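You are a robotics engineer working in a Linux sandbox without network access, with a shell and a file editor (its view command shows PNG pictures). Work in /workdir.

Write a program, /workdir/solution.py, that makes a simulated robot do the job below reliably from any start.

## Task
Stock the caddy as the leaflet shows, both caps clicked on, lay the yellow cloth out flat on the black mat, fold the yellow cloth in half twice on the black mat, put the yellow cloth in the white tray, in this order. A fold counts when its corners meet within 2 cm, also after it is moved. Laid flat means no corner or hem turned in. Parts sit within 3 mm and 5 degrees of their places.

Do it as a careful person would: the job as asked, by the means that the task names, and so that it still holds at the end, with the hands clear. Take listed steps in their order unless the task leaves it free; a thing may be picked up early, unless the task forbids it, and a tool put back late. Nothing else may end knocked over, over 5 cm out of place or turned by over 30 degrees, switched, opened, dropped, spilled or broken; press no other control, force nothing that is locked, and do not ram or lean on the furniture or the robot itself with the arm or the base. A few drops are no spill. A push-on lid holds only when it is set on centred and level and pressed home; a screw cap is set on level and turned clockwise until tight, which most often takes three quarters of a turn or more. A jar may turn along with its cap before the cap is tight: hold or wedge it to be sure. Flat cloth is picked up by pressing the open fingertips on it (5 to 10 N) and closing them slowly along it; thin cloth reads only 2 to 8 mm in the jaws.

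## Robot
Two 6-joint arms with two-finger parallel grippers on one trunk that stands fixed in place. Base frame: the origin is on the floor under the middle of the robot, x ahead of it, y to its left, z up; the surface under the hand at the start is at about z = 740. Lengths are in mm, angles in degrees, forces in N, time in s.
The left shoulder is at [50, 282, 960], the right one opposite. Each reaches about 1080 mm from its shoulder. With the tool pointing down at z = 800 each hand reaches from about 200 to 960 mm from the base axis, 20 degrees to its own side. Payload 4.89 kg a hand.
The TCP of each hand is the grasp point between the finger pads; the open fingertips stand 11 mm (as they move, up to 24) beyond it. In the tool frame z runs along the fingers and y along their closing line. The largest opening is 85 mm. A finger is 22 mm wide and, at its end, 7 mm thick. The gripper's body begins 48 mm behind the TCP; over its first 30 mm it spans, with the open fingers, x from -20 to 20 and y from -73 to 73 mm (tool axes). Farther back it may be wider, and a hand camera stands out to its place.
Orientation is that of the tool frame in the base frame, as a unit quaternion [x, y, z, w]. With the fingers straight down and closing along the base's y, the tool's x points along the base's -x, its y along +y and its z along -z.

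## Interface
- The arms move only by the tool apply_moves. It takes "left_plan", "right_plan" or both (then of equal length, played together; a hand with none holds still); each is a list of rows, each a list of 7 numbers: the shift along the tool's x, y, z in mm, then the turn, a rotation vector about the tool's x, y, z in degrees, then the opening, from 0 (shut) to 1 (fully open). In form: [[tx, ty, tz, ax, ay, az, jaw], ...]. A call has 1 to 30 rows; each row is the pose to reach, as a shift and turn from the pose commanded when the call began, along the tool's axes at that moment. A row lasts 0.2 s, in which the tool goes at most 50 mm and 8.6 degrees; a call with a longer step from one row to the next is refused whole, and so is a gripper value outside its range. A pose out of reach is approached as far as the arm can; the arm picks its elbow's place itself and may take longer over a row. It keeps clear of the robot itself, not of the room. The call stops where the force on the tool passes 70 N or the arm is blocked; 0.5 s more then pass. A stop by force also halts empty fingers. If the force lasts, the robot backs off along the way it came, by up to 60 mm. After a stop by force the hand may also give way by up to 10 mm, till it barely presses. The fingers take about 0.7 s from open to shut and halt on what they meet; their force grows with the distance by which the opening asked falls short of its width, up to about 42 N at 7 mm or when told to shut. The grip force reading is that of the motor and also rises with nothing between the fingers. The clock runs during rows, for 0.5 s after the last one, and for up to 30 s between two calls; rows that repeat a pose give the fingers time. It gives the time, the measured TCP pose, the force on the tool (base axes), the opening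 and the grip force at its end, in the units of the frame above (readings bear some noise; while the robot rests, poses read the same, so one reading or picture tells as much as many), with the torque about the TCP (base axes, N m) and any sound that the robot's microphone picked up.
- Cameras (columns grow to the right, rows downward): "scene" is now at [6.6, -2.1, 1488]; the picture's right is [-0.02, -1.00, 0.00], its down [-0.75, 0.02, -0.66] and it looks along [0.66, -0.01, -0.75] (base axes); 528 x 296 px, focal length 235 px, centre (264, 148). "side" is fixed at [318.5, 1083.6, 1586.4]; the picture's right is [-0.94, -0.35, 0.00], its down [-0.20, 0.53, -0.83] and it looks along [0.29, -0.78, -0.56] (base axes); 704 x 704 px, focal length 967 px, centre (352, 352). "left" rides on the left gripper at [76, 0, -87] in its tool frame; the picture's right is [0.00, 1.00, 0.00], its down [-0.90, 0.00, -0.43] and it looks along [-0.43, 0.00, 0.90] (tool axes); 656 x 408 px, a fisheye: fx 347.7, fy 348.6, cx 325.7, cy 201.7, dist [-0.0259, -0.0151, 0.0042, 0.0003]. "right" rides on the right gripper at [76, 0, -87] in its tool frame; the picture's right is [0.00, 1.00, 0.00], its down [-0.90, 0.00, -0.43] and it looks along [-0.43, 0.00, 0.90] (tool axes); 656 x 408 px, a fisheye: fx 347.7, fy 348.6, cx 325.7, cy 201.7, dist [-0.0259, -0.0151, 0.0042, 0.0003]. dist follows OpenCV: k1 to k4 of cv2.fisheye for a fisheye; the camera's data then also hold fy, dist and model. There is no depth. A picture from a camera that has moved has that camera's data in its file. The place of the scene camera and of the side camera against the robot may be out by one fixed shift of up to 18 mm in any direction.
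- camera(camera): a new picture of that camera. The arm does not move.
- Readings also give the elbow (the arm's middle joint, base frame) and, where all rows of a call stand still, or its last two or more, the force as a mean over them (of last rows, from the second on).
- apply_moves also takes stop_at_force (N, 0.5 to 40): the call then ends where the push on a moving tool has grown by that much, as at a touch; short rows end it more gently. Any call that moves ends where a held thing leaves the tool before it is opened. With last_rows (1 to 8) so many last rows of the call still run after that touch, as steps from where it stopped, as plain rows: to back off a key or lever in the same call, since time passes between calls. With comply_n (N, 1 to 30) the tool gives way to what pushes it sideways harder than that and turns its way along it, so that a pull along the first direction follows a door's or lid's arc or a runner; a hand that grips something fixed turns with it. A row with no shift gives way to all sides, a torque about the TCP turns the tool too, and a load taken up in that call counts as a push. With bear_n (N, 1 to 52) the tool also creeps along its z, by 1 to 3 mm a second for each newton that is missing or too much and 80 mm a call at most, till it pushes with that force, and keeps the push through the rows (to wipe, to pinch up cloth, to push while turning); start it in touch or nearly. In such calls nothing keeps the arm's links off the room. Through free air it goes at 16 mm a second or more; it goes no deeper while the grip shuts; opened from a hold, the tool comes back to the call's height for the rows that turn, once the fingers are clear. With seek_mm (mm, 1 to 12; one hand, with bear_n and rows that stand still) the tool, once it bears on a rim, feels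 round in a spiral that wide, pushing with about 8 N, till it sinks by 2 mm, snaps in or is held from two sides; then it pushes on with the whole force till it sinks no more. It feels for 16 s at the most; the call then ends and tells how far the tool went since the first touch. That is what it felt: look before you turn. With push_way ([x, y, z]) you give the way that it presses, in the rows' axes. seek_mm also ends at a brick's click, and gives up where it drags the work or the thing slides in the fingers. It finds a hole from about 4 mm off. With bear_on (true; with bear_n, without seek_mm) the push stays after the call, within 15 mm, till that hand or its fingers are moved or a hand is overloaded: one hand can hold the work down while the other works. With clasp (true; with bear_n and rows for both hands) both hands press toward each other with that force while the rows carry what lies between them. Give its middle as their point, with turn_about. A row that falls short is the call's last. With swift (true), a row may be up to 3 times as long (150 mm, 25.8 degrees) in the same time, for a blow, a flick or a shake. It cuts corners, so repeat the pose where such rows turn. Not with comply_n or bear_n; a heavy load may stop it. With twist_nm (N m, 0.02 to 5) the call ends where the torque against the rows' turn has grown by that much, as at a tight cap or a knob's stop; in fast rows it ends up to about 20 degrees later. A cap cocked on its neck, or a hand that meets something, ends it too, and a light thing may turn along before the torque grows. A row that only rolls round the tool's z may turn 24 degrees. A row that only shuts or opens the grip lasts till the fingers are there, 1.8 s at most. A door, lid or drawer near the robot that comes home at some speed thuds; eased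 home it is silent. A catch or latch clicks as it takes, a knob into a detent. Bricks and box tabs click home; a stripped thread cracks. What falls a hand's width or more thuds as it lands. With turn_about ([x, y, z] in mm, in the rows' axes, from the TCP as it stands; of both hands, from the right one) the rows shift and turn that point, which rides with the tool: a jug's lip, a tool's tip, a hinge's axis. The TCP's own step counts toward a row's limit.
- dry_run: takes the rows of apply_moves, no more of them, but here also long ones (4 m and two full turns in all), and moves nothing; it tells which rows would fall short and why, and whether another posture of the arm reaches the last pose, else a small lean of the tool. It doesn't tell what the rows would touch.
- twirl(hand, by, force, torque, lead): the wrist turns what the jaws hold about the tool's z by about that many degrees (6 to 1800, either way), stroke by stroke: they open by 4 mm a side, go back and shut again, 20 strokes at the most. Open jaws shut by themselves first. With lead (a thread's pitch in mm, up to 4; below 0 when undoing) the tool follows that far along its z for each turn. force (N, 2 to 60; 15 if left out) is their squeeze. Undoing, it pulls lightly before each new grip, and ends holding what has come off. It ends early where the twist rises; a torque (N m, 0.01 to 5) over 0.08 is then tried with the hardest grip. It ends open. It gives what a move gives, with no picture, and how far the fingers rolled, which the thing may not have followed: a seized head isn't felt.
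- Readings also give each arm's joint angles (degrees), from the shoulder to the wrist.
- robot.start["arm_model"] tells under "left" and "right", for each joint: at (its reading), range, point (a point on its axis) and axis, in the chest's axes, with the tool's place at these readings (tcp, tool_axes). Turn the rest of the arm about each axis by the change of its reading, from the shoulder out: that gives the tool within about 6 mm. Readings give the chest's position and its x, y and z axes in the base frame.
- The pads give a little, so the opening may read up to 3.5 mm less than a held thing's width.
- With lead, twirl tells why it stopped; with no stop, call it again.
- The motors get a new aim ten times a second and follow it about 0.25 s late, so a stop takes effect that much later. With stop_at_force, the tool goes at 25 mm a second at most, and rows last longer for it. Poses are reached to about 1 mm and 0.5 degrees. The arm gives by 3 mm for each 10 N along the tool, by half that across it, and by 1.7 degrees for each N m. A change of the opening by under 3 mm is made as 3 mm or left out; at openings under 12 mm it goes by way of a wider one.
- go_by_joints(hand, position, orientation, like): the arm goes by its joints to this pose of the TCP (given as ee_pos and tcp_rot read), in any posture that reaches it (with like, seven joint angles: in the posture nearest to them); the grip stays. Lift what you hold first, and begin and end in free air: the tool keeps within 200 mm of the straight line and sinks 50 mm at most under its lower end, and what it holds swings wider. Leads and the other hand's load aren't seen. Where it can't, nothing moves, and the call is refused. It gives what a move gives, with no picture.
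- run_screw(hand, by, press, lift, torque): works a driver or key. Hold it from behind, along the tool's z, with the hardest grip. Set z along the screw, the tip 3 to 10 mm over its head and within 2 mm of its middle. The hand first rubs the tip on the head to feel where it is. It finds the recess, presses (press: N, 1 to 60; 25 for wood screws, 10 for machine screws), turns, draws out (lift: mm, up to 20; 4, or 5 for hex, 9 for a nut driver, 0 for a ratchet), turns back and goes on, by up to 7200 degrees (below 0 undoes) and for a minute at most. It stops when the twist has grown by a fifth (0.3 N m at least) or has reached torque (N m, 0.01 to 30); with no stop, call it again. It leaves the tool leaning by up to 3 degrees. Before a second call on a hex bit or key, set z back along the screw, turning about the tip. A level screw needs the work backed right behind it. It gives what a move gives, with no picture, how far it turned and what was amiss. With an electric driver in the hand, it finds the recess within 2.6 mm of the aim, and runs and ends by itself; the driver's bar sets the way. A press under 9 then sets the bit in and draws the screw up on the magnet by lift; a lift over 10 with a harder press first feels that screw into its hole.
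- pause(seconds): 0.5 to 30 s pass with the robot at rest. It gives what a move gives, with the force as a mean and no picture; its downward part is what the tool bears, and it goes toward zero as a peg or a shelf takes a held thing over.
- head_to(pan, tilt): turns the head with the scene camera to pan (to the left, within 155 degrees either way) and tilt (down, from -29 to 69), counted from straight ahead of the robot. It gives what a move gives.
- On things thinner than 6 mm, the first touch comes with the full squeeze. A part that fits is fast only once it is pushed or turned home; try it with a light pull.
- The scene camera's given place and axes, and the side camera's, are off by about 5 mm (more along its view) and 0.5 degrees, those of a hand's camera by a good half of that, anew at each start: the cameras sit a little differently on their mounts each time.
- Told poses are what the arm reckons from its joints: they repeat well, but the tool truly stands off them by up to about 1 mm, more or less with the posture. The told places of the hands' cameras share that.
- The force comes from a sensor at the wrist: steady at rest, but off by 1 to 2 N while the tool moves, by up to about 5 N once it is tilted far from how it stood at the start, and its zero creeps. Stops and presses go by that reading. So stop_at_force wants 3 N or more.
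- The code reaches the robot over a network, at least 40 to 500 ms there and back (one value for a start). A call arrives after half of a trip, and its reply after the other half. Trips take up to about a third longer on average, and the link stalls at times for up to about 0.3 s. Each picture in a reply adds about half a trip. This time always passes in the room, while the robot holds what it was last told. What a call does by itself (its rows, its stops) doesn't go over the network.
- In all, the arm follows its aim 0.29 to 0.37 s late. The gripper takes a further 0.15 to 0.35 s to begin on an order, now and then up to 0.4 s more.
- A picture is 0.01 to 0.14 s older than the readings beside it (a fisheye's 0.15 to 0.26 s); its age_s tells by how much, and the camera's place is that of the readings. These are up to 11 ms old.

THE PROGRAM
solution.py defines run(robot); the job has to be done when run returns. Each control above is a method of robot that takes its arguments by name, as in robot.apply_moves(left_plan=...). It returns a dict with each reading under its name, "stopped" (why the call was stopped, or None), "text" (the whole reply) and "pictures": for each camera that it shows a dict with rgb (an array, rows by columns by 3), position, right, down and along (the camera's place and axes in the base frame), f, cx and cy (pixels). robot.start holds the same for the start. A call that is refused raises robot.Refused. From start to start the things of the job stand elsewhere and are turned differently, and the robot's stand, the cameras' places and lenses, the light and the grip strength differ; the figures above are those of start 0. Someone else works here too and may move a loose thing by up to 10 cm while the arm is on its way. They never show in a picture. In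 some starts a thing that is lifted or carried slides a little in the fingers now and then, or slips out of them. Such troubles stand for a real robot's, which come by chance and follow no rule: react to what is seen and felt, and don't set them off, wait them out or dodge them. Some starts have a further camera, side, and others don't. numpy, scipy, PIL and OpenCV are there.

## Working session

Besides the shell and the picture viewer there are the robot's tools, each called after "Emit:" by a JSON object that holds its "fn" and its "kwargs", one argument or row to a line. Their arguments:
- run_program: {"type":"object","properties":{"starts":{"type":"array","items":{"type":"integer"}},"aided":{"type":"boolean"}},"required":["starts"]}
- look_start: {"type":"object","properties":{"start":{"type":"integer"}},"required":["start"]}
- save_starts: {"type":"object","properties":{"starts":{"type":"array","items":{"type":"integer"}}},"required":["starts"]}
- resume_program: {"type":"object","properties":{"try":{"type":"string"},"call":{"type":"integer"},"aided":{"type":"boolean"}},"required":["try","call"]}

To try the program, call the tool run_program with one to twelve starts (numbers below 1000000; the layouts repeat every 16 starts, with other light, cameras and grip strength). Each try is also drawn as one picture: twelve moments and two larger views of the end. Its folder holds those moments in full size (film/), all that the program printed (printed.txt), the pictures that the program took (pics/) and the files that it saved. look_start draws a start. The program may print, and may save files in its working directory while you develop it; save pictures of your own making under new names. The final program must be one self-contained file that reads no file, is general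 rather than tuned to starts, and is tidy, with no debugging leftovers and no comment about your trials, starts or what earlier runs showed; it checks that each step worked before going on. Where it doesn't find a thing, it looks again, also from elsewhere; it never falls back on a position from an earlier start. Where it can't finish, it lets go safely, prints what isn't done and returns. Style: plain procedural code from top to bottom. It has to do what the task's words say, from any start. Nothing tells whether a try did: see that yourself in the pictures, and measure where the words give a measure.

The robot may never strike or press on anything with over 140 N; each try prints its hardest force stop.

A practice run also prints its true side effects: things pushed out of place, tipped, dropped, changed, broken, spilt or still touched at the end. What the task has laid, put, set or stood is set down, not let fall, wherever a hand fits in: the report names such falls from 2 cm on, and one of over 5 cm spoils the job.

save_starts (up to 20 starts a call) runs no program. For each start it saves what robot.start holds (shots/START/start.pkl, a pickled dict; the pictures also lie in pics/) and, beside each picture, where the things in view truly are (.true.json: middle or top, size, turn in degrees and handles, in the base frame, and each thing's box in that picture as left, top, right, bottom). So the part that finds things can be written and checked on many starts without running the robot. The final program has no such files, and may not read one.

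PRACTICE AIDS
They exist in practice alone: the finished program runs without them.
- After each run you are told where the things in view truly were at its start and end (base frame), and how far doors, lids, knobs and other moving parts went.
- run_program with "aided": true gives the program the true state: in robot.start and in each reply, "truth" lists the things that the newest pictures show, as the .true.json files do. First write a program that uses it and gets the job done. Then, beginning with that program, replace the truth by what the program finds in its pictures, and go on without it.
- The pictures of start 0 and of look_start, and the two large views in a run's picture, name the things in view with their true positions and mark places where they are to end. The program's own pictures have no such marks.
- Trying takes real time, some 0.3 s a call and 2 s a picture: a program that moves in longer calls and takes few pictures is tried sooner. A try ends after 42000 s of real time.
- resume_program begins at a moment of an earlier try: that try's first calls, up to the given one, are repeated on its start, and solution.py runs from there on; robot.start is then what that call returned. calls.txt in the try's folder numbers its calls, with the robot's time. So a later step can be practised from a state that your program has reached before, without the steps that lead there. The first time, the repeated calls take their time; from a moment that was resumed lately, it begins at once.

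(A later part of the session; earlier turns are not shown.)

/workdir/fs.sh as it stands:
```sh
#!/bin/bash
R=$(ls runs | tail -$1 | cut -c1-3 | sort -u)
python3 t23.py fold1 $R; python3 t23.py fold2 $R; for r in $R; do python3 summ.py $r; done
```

Emit:
{"fn": "run_program", "kwargs": {
  "starts": [247,253,256,261,262,263,264,265,267,269,277,280],
  "aided": true
}}

```text
start 247: the program ran to its end; ended at 1025 s after 489 calls; force stops 0; side effects: none; picture: runs/116_start247/film.png
truly, at the start (base frame, mm): cleaning caddy middle [762.0, 356.0, 756.0], turned -176.0 degrees; screen spray middle [602.0, 297.0, 792.0], turned -162.0 degrees; dusting brush middle [596.0, 376.0, 787.0], turned -50.0 degrees; swab tube middle [529.0, 302.0, 773.0], turned -17.0 degrees; spray cap middle [476.0, 247.0, 754.0], turned -140.0 degrees; swab tube top middle [539.0, 361.0, 750.0], turned 76.0 degrees; yellow cloth middle [883.0, -337.0, 763.0], its own corners [[873.0, -345.0, 741.0], [982.0, -318.0, 742.0], [879.0, -392.0, 774.0], [778.0, -367.0, 741.0]], 23% lying open; black mat top [697.0, -37.0, 742.0], turned -90.0 degrees; white tray top [626.0, -402.0, 744.0], turned -90.0 degrees; white tray middle [626.0, -402.0, 752.0], turned -90.0 degrees; battery packet middle [576.0, -582.0, 748.0], turned 3.0 degrees; bit packet middle [696.0, -582.0, 748.0], turned -4.0 degrees
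truly, at the end (base frame, mm): cleaning caddy middle [762.0, 356.0, 756.0], turned -176.0 degrees; screen spray middle [809.0, 358.0, 797.0], turned -121.0 degrees; dusting brush middle [761.0, 356.0, 793.0], turned -51.0 degrees; swab tube middle [716.0, 352.0, 779.0], turned -17.0 degrees; spray cap middle [809.0, 358.0, 840.0], turned -136.0 degrees; swab tube top middle [716.0, 352.0, 813.0], turned 77.0 degrees; yellow cloth middle [635.0, -409.0, 748.0], its own corners [[568.0, -343.0, 763.0], [569.0, -336.0, 745.0], [568.0, -336.0, 750.0], [569.0, -334.0, 752.0]], 26% lying open; black mat top [697.0, -37.0, 742.0], turned -90.0 degrees; white tray top [626.0, -402.0, 744.0], turned -90.0 degrees; battery packet middle [576.0, -582.0, 748.0], turned 3.0 degrees; white tray middle [626.0, -402.0, 752.0], turned -90.0 degrees; bit packet middle [696.0, -582.0, 748.0], turned -4.0 degrees; teal kit box right front ear middle [542.0, -764.0, 741.0], turned to -0.0 degrees (shut 90.0, open 0.0); teal kit box inner wall middle [670.0, -706.0, 741.0], turned to -0.0 degrees (shut 90.0, open 0.0)
truly, parts that move: teal kit box right front ear turns from 90 (shut) to 0 (open) degrees: -0 at the start, -0 to -0 on the way, -0 at the end; teal kit box inner wall turns from 90 (shut) to 0 (open) degrees: -0 at the start, -0 to -0 on the way, -0 at the end; teal kit box wall top turns from 90 (shut) to 0 (open) degrees: -0 at the start, -0 to -0 on the way, -0 at the end; teal kit box front wall turns from 90 (shut) to 0 (open) degrees: -0 at the start, -0 to -0 on the way, -0 at the end
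Done.

start 253: the program ran to its end; ended at 729 s after 391 calls; force stops 0; side effects: none; picture: runs/116_start253/film.png
truly, at the start (base frame, mm): cleaning caddy middle [632.0, 345.0, 756.0], turned -159.0 degrees; screen spray middle [446.0, 381.0, 792.0], turned 48.0 degrees; dusting brush middle [457.0, 293.0, 787.0], turned -67.0 degrees; swab tube middle [377.0, 400.0, 773.0], turned -48.0 degrees; spray cap middle [508.0, 278.0, 754.0], turned -163.0 degrees; swab tube top middle [502.0, 353.0, 750.0], turned 119.0 degrees; yellow cloth middle [763.0, -336.0, 758.0], its own corners [[743.0, -331.0, 741.0], [867.0, -298.0, 742.0], [777.0, -389.0, 743.0], [666.0, -419.0, 741.0]], 25% lying open; black mat top [602.0, -15.0, 742.0], turned -90.0 degrees; white tray top [530.0, -380.0, 744.0], turned -90.0 degrees; white tray middle [530.0, -380.0, 752.0], turned -90.0 degrees; pick tin middle [693.0, -561.0, 748.0], turned -90.0 degrees; bit packet middle [598.0, -560.0, 748.0], turned -4.0 degrees; battery packet middle [478.0, -559.0, 748.0], turned 3.0 degrees
truly, at the end (base frame, mm): cleaning caddy middle [632.0, 345.0, 756.0], turned -159.0 degrees; screen spray middle [676.0, 362.0, 797.0], turned 28.0 degrees; dusting brush middle [630.0, 344.0, 793.0], turned -62.0 degrees; swab tube middle [589.0, 327.0, 779.0], turned -46.0 degrees; spray cap middle [676.0, 362.0, 840.0], turned -173.0 degrees; swab tube top middle [589.0, 327.0, 813.0], turned 121.0 degrees; yellow cloth middle [537.0, -380.0, 748.0], its own corners [[465.0, -309.0, 746.0], [470.0, -314.0, 752.0], [471.0, -309.0, 749.0], [467.0, -310.0, 749.0]], 27% lying open; black mat top [602.0, -15.0, 742.0], turned -90.0 degrees; white tray top [530.0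, -380.0, 744.0], turned -90.0 degrees; white tray middle [530.0, -380.0, 752.0], turned -90.0 degrees; battery packet middle [478.0, -559.0, 748.0], turned 3.0 degrees; bit packet middle [598.0, -560.0, 748.0], turned -4.0 degrees; teal kit box inner wall middle [573.0, -684.0, 741.0], turned to -0.0 degrees (shut 90.0, open 0.0); pick tin middle [693.0, -561.0, 748.0], turned -90.0 degrees; teal kit box right front ear middle [444.0, -741.0, 741.0], turned to -0.0 degrees (shut 90.0, open 0.0); teal kit box wall top middle [572.0, -713.0, 741.0], turned to -0.0 degrees (shut 90.0, open 0.0)
truly, parts that move: teal kit box inner wall turns from 90 (shut) to 0 (open) degrees: -0 at the start, -0 to -0 on the way, -0 at the end; teal kit box right front ear turns from 90 (shut) to 0 (open) degrees: -0 at the start, -0 to -0 on the way, -0 at the end; teal kit box wall top turns from 90 (shut) to 0 (open) degrees: -0 at the start, -0 to -0 on the way, -0 at the end; teal kit box left front ear turns from 90 (shut) to 0 (open) degrees: -0 at the start, -0 to -0 on the way, -0 at the end; teal kit box front wall turns from 90 (shut) to 0 (open) degrees: -0 at the start, -0 to -0 on the way, -0 at the end
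Done.

start 256: the program ran to its end; ended at 822 s after 375 calls; force stops 0; side effects: none; picture: runs/116_start256/film.png
truly, at the start (base frame, mm): cleaning caddy middle [785.0, 333.0, 756.0], turned 168.0 degrees; screen spray middle [548.0, 345.0, 792.0], turned -125.0 degrees; dusting brush middle [615.0, 270.0, 787.0], turned -102.0 degrees; swab tube middle [493.0, 355.0, 773.0], turned 165.0 degrees; spray cap middle [620.0, 320.0, 754.0], turned 44.0 degrees; swab tube top middle [571.0, 399.0, 750.0], turned -161.0 degrees; yellow cloth middle [924.0, -416.0, 759.0], its own corners [[915.0, -433.0, 741.0], [1016.0, -378.0, 741.0], [949.0, -462.0, 773.0], [812.0, -466.0, 741.0]], 23% lying open; black mat top [683.0, -21.0, 742.0], turned -91.0 degrees; white tray top [604.0, -384.0, 744.0], turned -91.0 degrees; white tray middle [604.0, -384.0, 752.0], turned -91.0 degrees; bit packet middle [669.0, -566.0, 748.0], turned -5.0 degrees; battery packet middle [549.0, -563.0, 748.0], turned 2.0 degrees; pick tin middle [764.0, -568.0, 748.0], turned -91.0 degrees; teal kit box inner wall middle [641.0, -689.0, 741.0], turned to -0.0 degrees (shut 90.0, open 0.0); teal kit box wall top middle [641.0, -718.0, 741.0], turned to -0.0 degrees (shut 90.0, open 0.0)
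truly, at the end (base frame, mm): cleaning caddy middle [786.0, 333.0, 756.0], turned 168.0 degrees; screen spray middle [832.0, 323.0, 798.0], turned -125.0 degrees; dusting brush middle [784.0, 334.0, 793.0], turned -47.0 degrees; swab tube middle [741.0, 343.0, 779.0], turned 165.0 degrees; spray cap middle [832.0, 323.0, 840.0], turned 38.0 degrees; swab tube top middle [741.0, 343.0, 813.0], turned -159.0 degrees; yellow cloth middle [609.0, -391.0, 748.0], its own corners [[538.0, -318.0, 747.0], [543.0, -321.0, 751.0], [544.0, -317.0, 749.0], [543.0, -318.0, 748.0]], 27% lying open; black mat top [683.0, -21.0, 742.0], turned -91.0 degrees; white tray top [604.0, -384.0, 744.0], turned -91.0 degrees; battery packet middle [549.0, -563.0, 748.0], turned 2.0 degrees; white tray middle [604.0, -384.0, 752.0], turned -91.0 degrees; bit packet middle [669.0, -566.0, 748.0], turned -5.0 degrees; teal kit box right front ear middle [512.0, -744.0, 741.0], turned to -0.0 degrees (shut 90.0, open 0.0); teal kit box inner wall middle [641.0, -689.0, 741.0], turned to -0.0 degrees (shut 90.0, open 0.0); teal kit box wall top middle [641.0, -718.0, 741.0], turned to -0.0 degrees (shut 90.0, open 0.0); pick tin middle [764.0, -568.0, 748.0], turned -91.0 degrees
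truly, parts that move: teal kit box inner wall turns from 90 (shut) to 0 (open) degrees: -0 at the start, -0 to -0 on the way, -0 at the end; teal kit box wall top turns from 90 (shut) to 0 (open) degrees: -0 at the start, -0 to -0 on the way, -0 at the end; teal kit box right front ear turns from 90 (shut) to 0 (open) degrees: -0 at the start, -0 to -0 on the way, -0 at the end; teal kit box left front ear turns from 90 (shut) to 0 (open) degrees: -0 at the start, -0 to -0 on the way, -0 at the end; teal kit box front wall turns from 90 (shut) to 0 (open) degrees: -0 at the start, -0 to -0 on the way, -0 at the end
Done.

start 261: the program ran to its end; ended at 886 s after 438 calls; force stops 0; side effects: none; picture: runs/116_start261/film.png
truly, at the start (base frame, mm): cleaning caddy middle [638.0, 447.0, 756.0], turned -91.0 degrees; screen spray middle [776.0, 437.0, 792.0], turned -93.0 degrees; dusting brush middle [450.0, 435.0, 787.0], turned 81.0 degrees; swab tube middle [708.0, 440.0, 773.0], turned 35.0 degrees; spray cap middle [514.0, 379.0, 754.0], turned -151.0 degrees; swab tube top middle [737.0, 530.0, 750.0], turned 170.0 degrees; yellow cloth middle [933.0, -240.0, 761.0], its own corners [[910.0, -261.0, 741.0], [1008.0, -211.0, 742.0], [933.0, -291.0, 778.0], [852.0, -307.0, 741.0]], 20% lying open; black mat top [654.0, 117.0, 742.0], turned -87.0 degrees; white tray top [606.0, -252.0, 744.0], turned -87.0 degrees; white tray middle [606.0, -252.0, 752.0], turned -87.0 degrees; battery packet middle [567.0, -434.0, 748.0], turned 6.0 degrees; bit packet middle [687.0, -427.0, 748.0], turned -1.0 degrees; leaflet middle [1001.0, 186.0, 873.0], turned -85.0 degrees
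truly, at the end (base frame, mm): cleaning caddy middle [638.0, 447.0, 756.0], turned -91.0 degrees; screen spray middle [640.0, 494.0, 797.0], turned -134.0 degrees; dusting brush middle [639.0, 445.0, 793.0], turned 81.0 degrees; swab tube middle [638.0, 400.0, 779.0], turned -36.0 degrees; spray cap middle [640.0, 494.0, 840.0], turned -153.0 degrees; swab tube top middle [638.0, 400.0, 813.0], turned 142.0 degrees; yellow cloth middle [611.0, -254.0, 750.0], its own corners [[542.0, -185.0, 745.0], [547.0, -184.0, 746.0], [536.0, -185.0, 745.0], [533.0, -192.0, 746.0]], 26% lying open; black mat top [654.0, 117.0, 742.0], turned -87.0 degrees; white tray top [606.0, -252.0, 744.0], turned -87.0 degrees; battery packet middle [567.0, -434.0, 748.0], turned 6.0 degrees; teal kit box right front ear middle [546.0, -618.0, 741.0], turned to -0.0 degrees (shut 90.0, open 0.0); bit packet middle [687.0, -427.0, 748.0], turned -1.0 degrees; white tray middle [606.0, -252.0, 752.0], turned -87.0 degrees; teal kit box inner wall middle [670.0, -552.0, 741.0], turned to -0.0 degrees (shut 90.0, open 0.0); teal kit box wall top middle [671.0, -581.0, 741.0], turned to -0.0 degrees (shut 90.0, open 0.0); teal kit box front wall middle [673.0, -610.0, 741.0], turned to -0.0 degrees (shut 90.0, open 0.0)
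truly, parts that move: teal kit box right front ear turns from 90 (shut) to 0 (open) degrees: -0 at the start, -0 to -0 on the way, -0 at the end; teal kit box inner wall turns from 90 (shut) to 0 (open) degrees: -0 at the start, -0 to -0 on the way, -0 at the end; teal kit box wall top turns from 90 (shut) to 0 (open) degrees: -0 at the start, -0 to -0 on the way, -0 at the end; teal kit box front wall turns from 90 (shut) to 0 (open) degrees: -0 at the start, -0 to -0 on the way, -0 at the end; teal kit box left front ear turns from 90 (shut) to 0 (open) degrees: -0 at the start, -0 to -0 on the way, -0 at the end
Done.

start 262: the program ran to its end; ended at 860 s after 440 calls; force stops 0; side effects: none; picture: runs/116_start262/film.png
truly, at the start (base frame, mm): cleaning caddy middle [575.0, 273.0, 758.0], turned 92.0 degrees; screen spray middle [444.0, 349.0, 792.0], turned -5.0 degrees; dusting brush middle [384.0, 336.0, 787.0], turned -24.0 degrees; swab tube middle [483.0, 403.0, 773.0], turned 154.0 degrees; spray cap middle [559.0, 406.0, 754.0], turned 136.0 degrees; swab tube top middle [789.0, 355.0, 750.0], turned 104.0 degrees; yellow cloth middle [755.0, -411.0, 769.0], its own corners [[744.0, -405.0, 741.0], [828.0, -366.0, 744.0], [693.0, -391.0, 748.0], [647.0, -396.0, 742.0]], 20% lying open; black mat top [558.0, -3.0, 742.0], turned -97.0 degrees; white tray top [445.0, -357.0, 744.0], turned -97.0 degrees; white tray middle [445.0, -357.0, 752.0], turned -97.0 degrees; bit packet middle [493.0, -544.0, 748.0], turned -11.0 degrees; pick tin middle [587.0, -555.0, 748.0], turned -97.0 degrees; battery packet middle [374.0, -529.0, 748.0], turned -4.0 degrees; teal kit box inner wall middle [453.0, -664.0, 741.0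], turned to -0.0 degrees (shut 90.0, open 0.0); teal kit box wall top middle [450.0, -692.0, 741.0], turned to -0.0 degrees (shut 90.0, open 0.0); leaflet middle [912.0, -9.0, 873.0], turned -99.0 degrees
truly, at the end (base frame, mm): cleaning caddy middle [575.0, 273.0, 758.0], turned 93.0 degrees; screen spray middle [578.0, 227.0, 800.0], turned 46.0 degrees; dusting brush middle [575.0, 275.0, 794.0], turned -24.0 degrees; swab tube middle [573.0, 320.0, 780.0], turned 155.0 degrees; spray cap middle [578.0, 228.0, 842.0], turned 137.0 degrees; swab tube top middle [573.0, 320.0, 813.0], turned 105.0 degrees; yellow cloth middle [448.0, -360.0, 750.0], its own corners [[388.0, -282.0, 745.0], [381.0, -291.0, 745.0], [389.0, -280.0, 747.0], [387.0, -283.0, 746.0]], 27% lying open; black mat top [558.0, -3.0, 742.0], turned -97.0 degrees; white tray top [445.0, -357.0, 744.0], turned -97.0 degrees; white tray middle [445.0, -357.0, 752.0], turned -97.0 degrees; battery packet middle [374.0, -529.0, 748.0], turned -4.0 degrees; bit packet middle [493.0, -544.0, 748.0], turned -11.0 degrees; pick tin middle [587.0, -555.0, 748.0], turned -97.0 degrees; teal kit box inner wall middle [453.0, -664.0, 741.0], turned to -0.0 degrees (shut 90.0, open 0.0); teal kit box wall top middle [450.0, -692.0, 741.0], turned to -0.0 degrees (shut 90.0, open 0.0); teal kit box front wall middle [447.0, -721.0, 741.0], turned to -0.0 degrees (shut 90.0, open 0.0)
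truly, parts that move: teal kit box inner wall turns from 90 (shut) to 0 (open) degrees: -0 at the start, -0 to -0 on the way, -0 at the end; teal kit box wall top turns from 90 (shut) to 0 (open) degrees: -0 at the start, -0 to -0 on the way, -0 at the end; teal kit box front wall turns from 90 (shut) to 0 (open) degrees: -0 at the start, -0 to -0 on the way, -0 at the end; teal kit box left front ear turns from 90 (shut) to 0 (open) degrees: -0 at the start, -0 to -0 on the way, -0 at the end; teal kit box right front ear turns from 90 (shut) to 0 (open) degrees: -0 at the start, -0 to -0 on the way, -0 at the end
Done.

start 263: the program ran to its end; ended at 739 s after 375 calls; force stops 0; side effects: none; picture: runs/116_start263/film.png
truly, at the start (base frame, mm): cleaning caddy middle [762.0, 356.0, 756.0], turned -176.0 degrees; screen spray middle [602.0, 297.0, 792.0], turned -162.0 degrees; dusting brush middle [596.0, 376.0, 787.0], turned -50.0 degrees; swab tube middle [529.0, 302.0, 773.0], turned -17.0 degrees; spray cap middle [476.0, 247.0, 754.0], turned -140.0 degrees; swab tube top middle [539.0, 361.0, 750.0], turned 76.0 degrees; yellow cloth middle [883.0, -337.0, 763.0], its own corners [[873.0, -345.0, 741.0], [982.0, -318.0, 742.0], [879.0, -392.0, 774.0], [778.0, -367.0, 741.0]], 23% lying open; black mat top [697.0, -37.0, 742.0], turned -90.0 degrees; white tray top [626.0, -402.0, 744.0], turned -90.0 degrees; white tray middle [626.0, -402.0, 752.0], turned -90.0 degrees; bit packet middle [696.0, -582.0, 748.0], turned -4.0 degrees; pick tin middle [791.0, -583.0, 748.0], turned -90.0 degrees; battery packet middle [576.0, -582.0, 748.0], turned 3.0 degrees; teal kit box inner wall middle [670.0, -706.0, 741.0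], turned to -0.0 degrees (shut 90.0, open 0.0); teal kit box wall top middle [670.0, -735.0, 741.0], turned to -0.0 degrees (shut 90.0, open 0.0); teal kit box front wall middle [670.0, -764.0, 741.0], turned to -0.0 degrees (shut 90.0, open 0.0)
truly, at the end (base frame, mm): cleaning caddy middle [762.0, 356.0, 756.0], turned -176.0 degrees; screen spray middle [809.0, 359.0, 797.0], turned -121.0 degrees; dusting brush middle [760.0, 355.0, 793.0], turned -50.0 degrees; swab tube middle [716.0, 352.0, 779.0], turned -18.0 degrees; spray cap middle [809.0, 359.0, 840.0], turned -139.0 degrees; swab tube top middle [716.0, 352.0, 813.0], turned 77.0 degrees; yellow cloth middle [631.0, -409.0, 749.0], its own corners [[563.0, -336.0, 745.0], [564.0, -339.0, 749.0], [570.0, -331.0, 750.0], [565.0, -340.0, 764.0]], 27% lying open; black mat top [697.0, -37.0, 742.0], turned -90.0 degrees; white tray top [626.0, -402.0, 744.0], turned -90.0 degrees; battery packet middle [576.0, -582.0, 748.0], turned 3.0 degrees; white tray middle [626.0, -402.0, 752.0], turned -90.0 degrees; bit packet middle [696.0, -582.0, 748.0], turned -4.0 degrees; teal kit box right front ear middle [542.0, -764.0, 741.0], turned to -0.0 degrees (shut 90.0, open 0.0); teal kit box inner wall middle [670.0, -706.0, 741.0], turned to -0.0 degrees (shut 90.0, open 0.0)
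truly, parts that move: teal kit box inner wall turns from 90 (shut) to 0 (open) degrees: -0 at the start, -0 to -0 on the way, -0 at the end; teal kit box wall top turns from 90 (shut) to 0 (open) degrees: -0 at the start, -0 to -0 on the way, -0 at the end; teal kit box front wall turns from 90 (shut) to 0 (open) degrees: -0 at the start, -0 to -0 on the way, -0 at the end; teal kit box right front ear turns from 90 (shut) to 0 (open) degrees: -0 at the start, -0 to -0 on the way, -0 at the end
Done.

start 264: the program crashed; ended at 1349 s after 588 calls; force stops 0; side effects: polish cloth is still touched; picture: runs/116_start264/film.png
truly, at the start (base frame, mm): cleaning caddy middle [664.0, 370.0, 758.0], turned -174.0 degrees; screen spray middle [504.0, 373.0, 792.0], turned -68.0 degrees; dusting brush middle [439.0, 490.0, 787.0], turned -144.0 degrees; swab tube middle [437.0, 438.0, 773.0], turned 3.0 degrees; spray cap middle [390.0, 396.0, 754.0], turned 176.0 degrees; swab tube top middle [688.0, 497.0, 750.0], turned -33.0 degrees; yellow cloth middle [835.0, -194.0, 763.0], its own corners [[826.0, -210.0, 741.0], [935.0, -186.0, 741.0], [865.0, -205.0, 800.0], [724.0, -207.0, 741.0]], 22% lying open; black mat top [595.0, 105.0, 742.0], turned -84.0 degrees; white tray top [563.0, -265.0, 744.0], turned -84.0 degrees; white tray middle [563.0, -265.0, 752.0], turned -84.0 degrees
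truly, at the end (base frame, mm): cleaning caddy middle [664.0, 370.0, 758.0], turned -174.0 degrees; screen spray middle [711.0, 377.0, 799.0], turned -69.0 degrees; dusting brush middle [663.0, 372.0, 794.0], turned 156.0 degrees; swab tube middle [618.0, 366.0, 781.0], turned 1.0 degrees; spray cap middle [711.0, 380.0, 842.0], turned 175.0 degrees; swab tube top middle [618.0, 368.0, 814.0], turned -9.0 degrees; yellow cloth middle [596.0, 38.0, 762.0], its own corners [[722.0, -49.0, 783.0], [524.0, -22.0, 766.0], [437.0, 139.0, 747.0], [643.0, 192.0, 815.0]], 66% lying open; black mat top [595.0, 105.0, 742.0], turned -84.0 degrees; white tray top [563.0, -265.0, 744.0], turned -84.0 degrees; white tray middle [563.0, -265.0, 752.0], turned -84.0 degrees; leaflet middle [951.0, 166.0, 873.0], turned -83.0 degrees; pick tin middle [745.0, -428.0, 748.0], turned -84.0 degrees; bit packet middle [650.0, -437.0, 748.0], turned 2.0 degrees; battery packet middle [531.0, -449.0, 748.0], turned 9.0 degrees
truly, parts that move: teal kit box right front ear turns from 90 (shut) to 0 (open) degrees: -0 at the start, -0 to -0 on the way, -0 at the end; teal kit box inner wall turns from 90 (shut) to 0 (open) degrees: -0 at the start, -0 to -0 on the way, -0 at the end; teal kit box wall top turns from 90 (shut) to 0 (open) degrees: -0 at the start, -0 to -0 on the way, -0 at the end; teal kit box front wall turns from 90 (shut) to 0 (open) degrees: -0 at the start, -0 to -0 on the way, -0 at the end; teal kit box left front ear turns from 90 (shut) to 0 (open) degrees: -0 at the start, -0 to -0 on the way, -0 at the end
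Stopped: time. Not done: laying out the cloth, folding it and putting it in the tray.
Traceback (most recent call last):
  File "solution.py", line 1811, in run
    _run(_Spy(robot))
    ~~~~^^^^^^^^^^^^^
  File "solution.py", line 1756, in run
    empty_hands(robot, mat)
    ~~~~~~~~~~~^^^^^^^^^^^^
  File "solution.py", line 1735, in empty_hands
    leave_cloth(robot, mat, [hand for hand in HANDS if has_cloth(hand)])
    ~~~~~~~~~~~^^^^^^^^^^^^^^^^^^^^^^^^^^^^^^^^^^^^^^^^^^^^^^^^^^^^^^^^^
  File "solution.py", line 1233, in leave_cloth
    go_all(robot, {hand: (at(place, min(place[2], 860)),) for hand, place in over_table.items()}, ease=2)
    ~~~~~~^^^^^^^^^^^^^^^^^^^^^^^^^^^^^^^^^^^^^^^^^^^^^^^^^^^^^^^^^^^^^^^^^^^^^^^^^^^^^^^^^^^^^^^^^^^^^^^
  File "solution.py", line 156, in go_all
    return go_through(robot, {hand: [goal] for hand, goal in goals.items()}, **options)
  File "solution.py", line 152, in go_through
    return play(robot, paths, **options)
  File "solution.py", line 127, in play
    note(robot.apply_moves(**plans, **options))
         ~~~~~~~~~~~~~~~~~^^^^^^^^^^^^^^^^^^^^
  File "solution.py", line 1785, in call
    if _time.time() - _T0 > LIMIT: raise Stuck('time')
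                                   ^^^^^^^^^^^^^^^^^^^
<run_path>.Stuck: time

start 265: the program ran to its end; ended at 797 s after 393 calls; force stops 0; side effects: none; picture: runs/116_start265/film.png
truly, at the start (base frame, mm): cleaning caddy middle [606.0, 279.0, 756.0], turned -42.0 degrees; screen spray middle [373.0, 345.0, 792.0], turned 1.0 degrees; dusting brush middle [487.0, 252.0, 787.0], turned 44.0 degrees; swab tube middle [698.0, 179.0, 773.0], turned 6.0 degrees; spray cap middle [400.0, 204.0, 754.0], turned -92.0 degrees; swab tube top middle [405.0, 256.0, 750.0], turned -113.0 degrees; yellow cloth middle [755.0, -367.0, 760.0], its own corners [[737.0, -380.0, 741.0], [836.0, -323.0, 742.0], [739.0, -433.0, 755.0], [671.0, -440.0, 743.0]], 19% lying open; black mat top [556.0, -87.0, 742.0], turned -88.0 degrees; white tray top [498.0, -454.0, 744.0], turned -88.0 degrees; white tray middle [498.0, -454.0, 752.0], turned -88.0 degrees; bit packet middle [574.0, -631.0, 748.0], turned -2.0 degrees; pick tin middle [668.0, -628.0, 748.0], turned -88.0 degrees; battery packet middle [454.0, -635.0, 748.0], turned 5.0 degrees
truly, at the end (base frame, mm): cleaning caddy middle [606.0, 279.0, 756.0], turned -42.0 degrees; screen spray middle [572.0, 310.0, 798.0], turned 1.0 degrees; dusting brush middle [608.0, 278.0, 793.0], turned 49.0 degrees; swab tube middle [642.0, 247.0, 779.0], turned 4.0 degrees; spray cap middle [572.0, 310.0, 840.0], turned -62.0 degrees; swab tube top middle [642.0, 247.0, 813.0], turned -117.0 degrees; yellow cloth middle [504.0, -459.0, 749.0], its own corners [[433.0, -389.0, 745.0], [438.0, -390.0, 747.0], [434.0, -388.0, 748.0], [433.0, -391.0, 751.0]], 26% lying open; black mat top [556.0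, -87.0, 742.0], turned -88.0 degrees; white tray top [498.0, -454.0, 744.0], turned -88.0 degrees; white tray middle [498.0, -454.0, 752.0], turned -88.0 degrees; battery packet middle [454.0, -635.0, 748.0], turned 5.0 degrees; bit packet middle [574.0, -631.0, 748.0], turned -2.0 degrees; pick tin middle [668.0, -628.0, 748.0], turned -88.0 degrees; teal kit box inner wall middle [553.0, -756.0, 741.0], turned to -0.0 degrees (shut 90.0, open 0.0); teal kit box wall top middle [553.0, -785.0, 741.0], turned to -0.0 degrees (shut 90.0, open 0.0)
truly, parts that move: teal kit box inner wall turns from 90 (shut) to 0 (open) degrees: -0 at the start, -0 to -0 on the way, -0 at the end; teal kit box wall top turns from 90 (shut) to 0 (open) degrees: -0 at the start, -0 to -0 on the way, -0 at the end; teal kit box front wall turns from 90 (shut) to 0 (open) degrees: -0 at the start, -0 to -0 on the way, -0 at the end; teal kit box left front ear turns from 90 (shut) to 0 (open) degrees: -0 at the start, -0 to -0 on the way, -0 at the end; teal kit box right front ear turns from 90 (shut) to 0 (open) degrees: -0 at the start, -0 to -0 on the way, -0 at the end
Done.

start 267: the program ran to its end; ended at 690 s after 371 calls; force stops 0; side effects: none; picture: runs/116_start267/film.png
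truly, at the start (base frame, mm): cleaning caddy middle [624.0, 347.0, 758.0], turned -39.0 degrees; screen spray middle [757.0, 410.0, 792.0], turned 102.0 degrees; dusting brush middle [837.0, 482.0, 787.0], turned 87.0 degrees; swab tube middle [496.0, 387.0, 773.0], turned -35.0 degrees; spray cap middle [579.0, 457.0, 754.0], turned 111.0 degrees; swab tube top middle [524.0, 451.0, 750.0], turned 31.0 degrees; yellow cloth middle [916.0, -341.0, 761.0], its own corners [[905.0, -341.0, 741.0], [1033.0, -357.0, 742.0], [865.0, -395.0, 768.0], [814.0, -316.0, 741.0]], 22% lying open; black mat top [692.0, 84.0, 742.0], turned -90.0 degrees; white tray top [624.0, -281.0, 744.0], turned -90.0 degrees; white tray middle [624.0, -281.0, 752.0], turned -90.0 degrees; battery packet middle [575.0, -462.0, 748.0], turned 3.0 degrees; bit packet middle [695.0, -461.0, 748.0], turned -4.0 degrees; pick tin middle [790.0, -460.0, 748.0], turned -90.0 degrees
truly, at the end (base frame, mm): cleaning caddy middle [624.0, 347.0, 758.0], turned -39.0 degrees; screen spray middle [588.0, 378.0, 798.0], turned 102.0 degrees; dusting brush middle [625.0, 347.0, 794.0], turned 87.0 degrees; swab tube middle [660.0, 319.0, 781.0], turned -36.0 degrees; spray cap middle [588.0, 379.0, 841.0], turned 176.0 degrees; swab tube top middle [660.0, 320.0, 815.0], turned -173.0 degrees; yellow cloth middle [632.0, -283.0, 748.0], its own corners [[564.0, -209.0, 745.0], [565.0, -211.0, 747.0], [565.0, -209.0, 750.0], [563.0, -215.0, 751.0]], 26% lying open; black mat top [692.0, 84.0, 742.0], turned -90.0 degrees; white tray top [624.0, -281.0, 744.0], turned -90.0 degrees; battery packet middle [575.0, -462.0, 748.0], turned 3.0 degrees; teal kit box right front ear middle [544.0, -644.0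, 741.0], turned to -0.0 degrees (shut 90.0, open 0.0); white tray middle [624.0, -281.0, 752.0], turned -90.0 degrees; bit packet middle [695.0, -461.0, 748.0], turned -4.0 degrees; teal kit box inner wall middle [671.0, -585.0, 741.0], turned to -0.0 degrees (shut 90.0, open 0.0); teal kit box wall top middle [671.0, -614.0, 741.0], turned to -0.0 degrees (shut 90.0, open 0.0); teal kit box front wall middle [672.0, -643.0, 741.0], turned to -0.0 degrees (shut 90.0, open 0.0)
truly, parts that move: teal kit box right front ear turns from 90 (shut) to 0 (open) degrees: -0 at the start, -0 to -0 on the way, -0 at the end; teal kit box inner wall turns from 90 (shut) to 0 (open) degrees: -0 at the start, -0 to -0 on the way, -0 at the end; teal kit box wall top turns from 90 (shut) to 0 (open) degrees: -0 at the start, -0 to -0 on the way, -0 at the end; teal kit box front wall turns from 90 (shut) to 0 (open) degrees: -0 at the start, -0 to -0 on the way, -0 at the end; teal kit box left front ear turns from 90 (shut) to 0 (open) degrees: -0 at the start, -0 to -0 on the way, -0 at the end
Done.

start 269: the program ran to its end; ended at 688 s after 353 calls; force stops 0; side effects: none; picture: runs/116_start269/film.png
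truly, at the start (base frame, mm): cleaning caddy middle [632.0, 345.0, 756.0], turned -159.0 degrees; screen spray middle [446.0, 381.0, 792.0], turned 48.0 degrees; dusting brush middle [457.0, 293.0, 787.0], turned -67.0 degrees; swab tube middle [377.0, 400.0, 773.0], turned -48.0 degrees; spray cap middle [508.0, 278.0, 754.0], turned -163.0 degrees; swab tube top middle [502.0, 353.0, 750.0], turned 119.0 degrees; yellow cloth middle [763.0, -336.0, 758.0], its own corners [[743.0, -331.0, 741.0], [867.0, -298.0, 742.0], [777.0, -389.0, 743.0], [666.0, -419.0, 741.0]], 25% lying open; black mat top [602.0, -15.0, 742.0], turned -90.0 degrees; white tray top [530.0, -380.0, 744.0], turned -90.0 degrees; white tray middle [530.0, -380.0, 752.0], turned -90.0 degrees; pick tin middle [693.0, -561.0, 748.0], turned -90.0 degrees; bit packet middle [598.0, -560.0, 748.0], turned -4.0 degrees; leaflet middle [961.0, -45.0, 873.0], turned -91.0 degrees; battery packet middle [478.0, -559.0, 748.0], turned 3.0 degrees
truly, at the end (base frame, mm): cleaning caddy middle [632.0, 345.0, 756.0], turned -159.0 degrees; screen spray middle [677.0, 362.0, 797.0], turned 29.0 degrees; dusting brush middle [630.0, 345.0, 793.0], turned -62.0 degrees; swab tube middle [588.0, 327.0, 779.0], turned -48.0 degrees; spray cap middle [677.0, 362.0, 840.0], turned -168.0 degrees; swab tube top middle [588.0, 327.0, 813.0], turned 124.0 degrees; yellow cloth middle [535.0, -383.0, 748.0], its own corners [[466.0, -313.0, 747.0], [464.0, -313.0, 745.0], [465.0, -315.0, 756.0], [469.0, -307.0, 751.0]], 27% lying open; black mat top [602.0, -15.0, 742.0], turned -90.0 degrees; white tray top [530.0, -380.0, 744.0], turned -90.0 degrees; white tray middle [530.0, -380.0, 752.0], turned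 -90.0 degrees; battery packet middle [478.0, -559.0, 748.0], turned 3.0 degrees; bit packet middle [598.0, -560.0, 748.0], turned -4.0 degrees; teal kit box inner wall middle [573.0, -684.0, 741.0], turned to -0.0 degrees (shut 90.0, open 0.0); pick tin middle [693.0, -561.0, 748.0], turned -90.0 degrees; teal kit box right front ear middle [445.0, -741.0, 741.0], turned to -0.0 degrees (shut 90.0, open 0.0); teal kit box wall top middle [572.0, -713.0, 741.0], turned to -0.0 degrees (shut 90.0, open 0.0)
truly, parts that move: teal kit box inner wall turns from 90 (shut) to 0 (open) degrees: -0 at the start, -0 to -0 on the way, -0 at the end; teal kit box right front ear turns from 90 (shut) to 0 (open) degrees: -0 at the start, -0 to -0 on the way, -0 at the end; teal kit box wall top turns from 90 (shut) to 0 (open) degrees: -0 at the start, -0 to -0 on the way, -0 at the end; teal kit box left front ear turns from 90 (shut) to 0 (open) degrees: -0 at the start, -0 to -0 on the way, -0 at the end; teal kit box front wall turns from 90 (shut) to 0 (open) degrees: -0 at the start, -0 to -0 on the way, -0 at the end
Done.

start 277: the program ran to its end; ended at 729 s after 390 calls; force stops 0; side effects: none; picture: runs/116_start277/film.png
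truly, at the start (base frame, mm): cleaning caddy middle [638.0, 447.0, 756.0], turned -91.0 degrees; screen spray middle [776.0, 437.0, 792.0], turned -93.0 degrees; dusting brush middle [450.0, 435.0, 787.0], turned 81.0 degrees; swab tube middle [708.0, 440.0, 773.0], turned 35.0 degrees; spray cap middle [514.0, 379.0, 754.0], turned -151.0 degrees; swab tube top middle [737.0, 530.0, 750.0], turned 170.0 degrees; yellow cloth middle [933.0, -240.0, 761.0], its own corners [[910.0, -261.0, 741.0], [1008.0, -211.0, 742.0], [933.0, -291.0, 778.0], [852.0, -307.0, 741.0]], 20% lying open; black mat top [654.0, 117.0, 742.0], turned -87.0 degrees; white tray top [607.0, -252.0, 744.0], turned -87.0 degrees; white tray middle [607.0, -252.0, 752.0], turned -87.0 degrees; battery packet middle [567.0, -434.0, 748.0], turned 6.0 degrees; bit packet middle [687.0, -427.0, 748.0], turned -1.0 degrees
truly, at the end (base frame, mm): cleaning caddy middle [638.0, 447.0, 756.0], turned -91.0 degrees; screen spray middle [640.0, 495.0, 797.0], turned -128.0 degrees; dusting brush middle [638.0, 444.0, 793.0], turned 81.0 degrees; swab tube middle [638.0, 400.0, 779.0], turned -41.0 degrees; spray cap middle [640.0, 495.0, 840.0], turned -153.0 degrees; swab tube top middle [638.0, 400.0, 813.0], turned 90.0 degrees; yellow cloth middle [614.0, -255.0, 750.0], its own corners [[543.0, -187.0, 745.0], [543.0, -187.0, 747.0], [541.0, -183.0, 748.0], [539.0, -191.0, 751.0]], 25% lying open; black mat top [654.0, 117.0, 742.0], turned -87.0 degrees; white tray top [607.0, -252.0, 744.0], turned -87.0 degrees; battery packet middle [567.0, -434.0, 748.0], turned 6.0 degrees; teal kit box right front ear middle [546.0, -618.0, 741.0], turned to -0.0 degrees (shut 90.0, open 0.0);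 bit packet middle [687.0, -427.0, 748.0], turned -1.0 degrees; white tray middle [607.0, -252.0, 752.0], turned -87.0 degrees; teal kit box inner wall middle [670.0, -552.0, 741.0], turned to -0.0 degrees (shut 90.0, open 0.0); teal kit box wall top middle [672.0, -581.0, 741.0], turned to -0.0 degrees (shut 90.0, open 0.0); teal kit box front wall middle [673.0, -610.0, 741.0], turned to -0.0 degrees (shut 90.0, open 0.0)
truly, parts that move: teal kit box right front ear turns from 90 (shut) to 0 (open) degrees: -0 at the start, -0 to -0 on the way, -0 at the end; teal kit box inner wall turns from 90 (shut) to 0 (open) degrees: -0 at the start, -0 to -0 on the way, -0 at the end; teal kit box wall top turns from 90 (shut) to 0 (open) degrees: -0 at the start, -0 to -0 on the way, -0 at the end; teal kit box front wall turns from 90 (shut) to 0 (open) degrees: -0 at the start, -0 to -0 on the way, -0 at the end; teal kit box left front ear turns from 90 (shut) to 0 (open) degrees: -0 at the start, -0 to -0 on the way, -0 at the end
Done.

start 280: the program ran to its end; ended at 1249 s after 498 calls; force stops 0; side effects: none; picture: runs/116_start280/film.png
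truly, at the start (base frame, mm): cleaning caddy middle [664.0, 370.0, 758.0], turned -174.0 degrees; screen spray middle [504.0, 373.0, 792.0], turned -68.0 degrees; dusting brush middle [439.0, 490.0, 787.0], turned -144.0 degrees; swab tube middle [437.0, 438.0, 773.0], turned 3.0 degrees; spray cap middle [390.0, 396.0, 754.0], turned 176.0 degrees; swab tube top middle [689.0, 496.0, 750.0], turned -33.0 degrees; yellow cloth middle [835.0, -195.0, 763.0], its own corners [[826.0, -211.0, 741.0], [935.0, -186.0, 741.0], [865.0, -206.0, 800.0], [724.0, -208.0, 741.0]], 22% lying open; black mat top [595.0, 105.0, 742.0], turned -84.0 degrees; white tray top [563.0, -265.0, 744.0], turned -84.0 degrees; white tray middle [563.0, -265.0, 752.0], turned -84.0 degrees; leaflet middle [951.0, 165.0, 873.0], turned -83.0 degrees; battery packet middle [531.0, -449.0, 748.0], turned 9.0 degrees; bit packet middle [650.0, -437.0, 748.0], turned 2.0 degrees; pick tin middle [745.0, -428.0, 748.0], turned -84.0 degrees
truly, at the end (base frame, mm): cleaning caddy middle [665.0, 370.0, 758.0], turned -174.0 degrees; screen spray middle [712.0, 377.0, 799.0], turned -69.0 degrees; dusting brush middle [662.0, 372.0, 794.0], turned 148.0 degrees; swab tube middle [618.0, 366.0, 781.0], turned 4.0 degrees; spray cap middle [712.0, 380.0, 842.0], turned 175.0 degrees; swab tube top middle [618.0, 368.0, 814.0], turned -40.0 degrees; yellow cloth middle [570.0, -263.0, 748.0], its own corners [[492.0, -200.0, 745.0], [494.0, -201.0, 748.0], [493.0, -199.0, 750.0], [492.0, -203.0, 754.0]], 24% lying open; black mat top [595.0, 105.0, 742.0], turned -84.0 degrees; white tray top [563.0, -265.0, 744.0], turned -84.0 degrees; battery packet middle [531.0, -449.0, 748.0], turned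 9.0 degrees; bit packet middle [650.0, -437.0, 748.0], turned 2.0 degrees; teal kit box right front ear middle [517.0, -634.0, 741.0], turned to -0.0 degrees (shut 90.0, open 0.0); white tray middle [563.0, -265.0, 752.0], turned -84.0 degrees; teal kit box inner wall middle [638.0, -563.0, 741.0], turned to -0.0 degrees (shut 90.0, open 0.0); teal kit box wall top middle [641.0, -592.0, 741.0], turned to -0.0 degrees (shut 90.0, open 0.0); teal kit box front wall middle [644.0, -621.0, 741.0], turned to -0.0 degrees (shut 90.0, open 0.0)
truly, parts that move: teal kit box right front ear turns from 90 (shut) to 0 (open) degrees: -0 at the start, -0 to -0 on the way, -0 at the end; teal kit box inner wall turns from 90 (shut) to 0 (open) degrees: -0 at the start, -0 to -0 on the way, -0 at the end; teal kit box wall top turns from 90 (shut) to 0 (open) degrees: -0 at the start, -0 to -0 on the way, -0 at the end; teal kit box front wall turns from 90 (shut) to 0 (open) degrees: -0 at the start, -0 to -0 on the way, -0 at the end
Done.
```

```bash
cd /workdir; ./fs.sh 1 | sed -E 's/ over .* land / land /'
```

```text
116:247 land [[29,10],[24,-12]] gap [[-2,-2,5],[2,0,4]]
116:253 land [[29,9],[26,-8]] gap [[1,-4,3],[3,5,2]]
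116:256 land [[28,12],[27,-10]] gap [[1,-2,3],[4,1,5]]
116:261 land [[28,15],[24,-8]] gap [[-2,-1,1],[-6,1,9]]
116:262 land [[41,17],[26,-12]] gap [[-3,-1,0],[3,1,0]]
116:263 land [[27,15],[26,-8]] gap [[-7,1,1],[0,2,6]]
116:264 land [[36,22],[31,0]] gap [[0,8,13],[14,13,9]]
116:265 land [[32,12],[26,-12]] gap [[4,-3,3],[-3,0,5]]
116:267 land [[33,11],[26,-9]] gap [[3,-1,1],[1,4,5]]
116:269 land [[28,17],[23,-12]] gap [[-1,-3,2],[1,5,2]]
116:277 land [[33,11],[26,-11]] gap [[6,-1,2],[0,0,2]]
116:280 land [[32,13],[26,-9]] gap [[1,-1,1],[-3,1,4]]
116:247 land [[21,20],[28,18]] far [[0,-1,0],[0,1,3]] near [[-4,0,17],[4,-2,4]] max 17
116:253 land [[23,19],[27,18]] far [[2,-2,0],[-2,2,3]] near [[-2,0,9],[2,0,3]] max 10
116:256 land [[23,20],[25,19]] far [[0,-2,1],[0,2,3]] near [[0,1,6],[2,1,4]] max 6
116:261 land [[29,22],[33,19]] far [[-1,2,0],[1,-2,1]] near [[1,5,4],[5,2,3]] max 8
116:262 land [[29,18],[26,20]] far [[1,-2,0],[-1,2,1]] near [[3,-3,1],[0,-1,2]] max 6
116:263 land [[25,16],[29,13]] far [[2,0,0],[-2,0,5]] near [[4,-5,20],[8,-8,8]] max 21
116:264 land [[19,20],[52,35]] far [[4,-9,0],[-4,9,1]] near [[-21,7,24],[12,22,12]] max 38
116:265 land [[23,20],[24,23]] far [[0,1,0],[0,-1,2]] near [[2,2,5],[3,5,3]] max 7
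116:267 land [[24,21],[26,22]] far [[2,0,0],[-2,0,2]] near [[-2,2,6],[0,3,4]] max 7
116:269 land [[25,21],[33,15]] far [[0,0,0],[0,0,2]] near [[-1,3,10],[7,-3,6]] max 11
116:277 land [[26,20],[30,21]] far [[0,0,0],[0,0,2]] near [[1,2,7],[5,3,3]] max 7
116:280 land [[25,23],[28,19]] far [[1,1,0],[-1,-1,3]] near [[1,5,10],[4,1,6]] max 11
247  | open r0 r48 r2 t2 l1 s300 t2 r2 s250 t19 t10 t17 t11 t16 t21 >37@264 | open r0 r48 r0 r48 r0 r49 r3 t29 t2 l1 s304 t4 r2 s250 t2 l1 s253 >100@384 | fold1 LEFT@391 >99@397g291 l1r1 >49@417g6 | fold2 LEFT@424 >52@430g294 l2r2 >27@450g17 | tray LEFT@459 >27@465g21 l4r4 >26@488g19
253  | open r0 r48 r3 t2 l2 s301 t2 r2 s252 t2 l2 s259 >98@274 | fold1 LEFT@281 >97@291g293 l2r2 >51@311g6 | fold2 LEFT@318 >50@328g293 l3r3 >25@348g10 | tray LEFT@357 >27@367g11 l5r5 >27@390g9
256  | open r2 t11 t4 l2 s313 t3 r2 s271 t2 l2 s257 >99@262 | fold1 LEFT@269 >98@275g291 l2r2 >50@295g6 | fold2 LEFT@302 >51@312g293 l3r3 >26@332g6 | tray LEFT@341 >27@351g6 l4r6 >27@374g7
261  | open r3 t10 t4 l2 s371 t3 r2 s336 t4 r2 s239 t2 l2 s265 >99@304 | fold1 LEFT@311 >99@321g292 l2r2 >51@341g11 | fold2 LEFT@348 >50@358g293 l3r2 >25@378g8 | tray LEFT@387 >26@397g14 LEFT@404 >27@414g16 l5r5 >26@437g16
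262  | open r0 r48 r0 r48 r3 t4 t6 l2 s233 t10 t15 t19 t6 r2 s362 t2 r2 s246 t2 l2 s267 >99@306 | fold1 LEFT@313 >98@323g288 l2r2 >52@343g3 | fold2 LEFT@350 >50@360g294 l3r3 >27@380g6 | tray LEFT@389 >27@399g11 >27@416g13 l4r4 >27@439g14
263  | open r0 r48 r2 t16 t3 l2 s301 t2 r2 s248 t2 l2 s258 >98@262 | fold1 LEFT@269 >99@275g288 l2r2 >51@295g7 | fold2 LEFT@302 >51@312g294 l2r2 >27@332g21 | tray LEFT@341 >27@351g23 l4r5 >27@374g20
264  | open r4 t2 l0 t2 l2 s317 t2 r2 s246 t2 l2 s254 >100@300 | fold1 LEFT@307 >96@313g289 l3r10 >50@333g21 | fold2 LEFT@340 >50@346g299 l4r4 >28@366g38 | open r3 t13 t12 t2 l2 s328 t2 r2 s265 t9 t10 t18 t17 t16 t17 >48@482 | open r2 t17 t15 t4 SHORT:hover@508 t15 t15 >30@530 | open r2 t7 l2 s373 t3 r2 s281
265  | open r2 t7 t3 l2 s370 t18 t2 r2 s335 t2 r2 s257 t2 l2 s267 >99@280 | fold1 LEFT@287 >98@293g292 l2r2 >50@313g6 | fold2 LEFT@320 >51@330g293 l3r2 >27@350g7 | tray LEFT@359 >27@365g9 l5r5 SHORT:put_away@382 SHORT:rise@383 SHORT:rise@384 SHORT:rise@385 >26@392g6
267  | open r3 t4 l2 s282 t2 r2 s254 t2 l2 s267 >98@266 | fold1 LEFT@273 >99@279g293 l2r2 >51@299g6 | fold2 LEFT@306 >52@312g292 l3r3 >27@332g7 | tray LEFT@341 >26@347g12 l5r5 >26@370g9
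269  | open r3 t3 l2 s273 t2 r2 s251 t2 l2 s255 >98@244 | fold1 LEFT@251 >97@257g294 l2r2 >50@277g5 | fold2 LEFT@284 >51@290g295 l3r2 >27@310g11 | tray >27@329g12 l4r4 >27@352g11
277  | open r2 t15 t11 t17 t9 l2 s360 t2 r2 s236 t2 l2 s263 >98@277 | fold1 LEFT@284 >99@290g294 l2r2 >49@310g6 | fold2 LEFT@317 >50@327g291 l3r2 >27@347g7 | tray LEFT@356 >26@366g9 l5r4 >25@389g9
280  | open r2 t3 l2 s306 t2 r2 s251 t2 l2 s257 >98@381 | fold1 LEFT@388 >100@398g292 l2r2 >51@418g5 | fold2 LEFT@425 >51@435g292 l3r2 >27@455g11 | tray LEFT@464 >27@474g18 l4r5 >24@497g9
```

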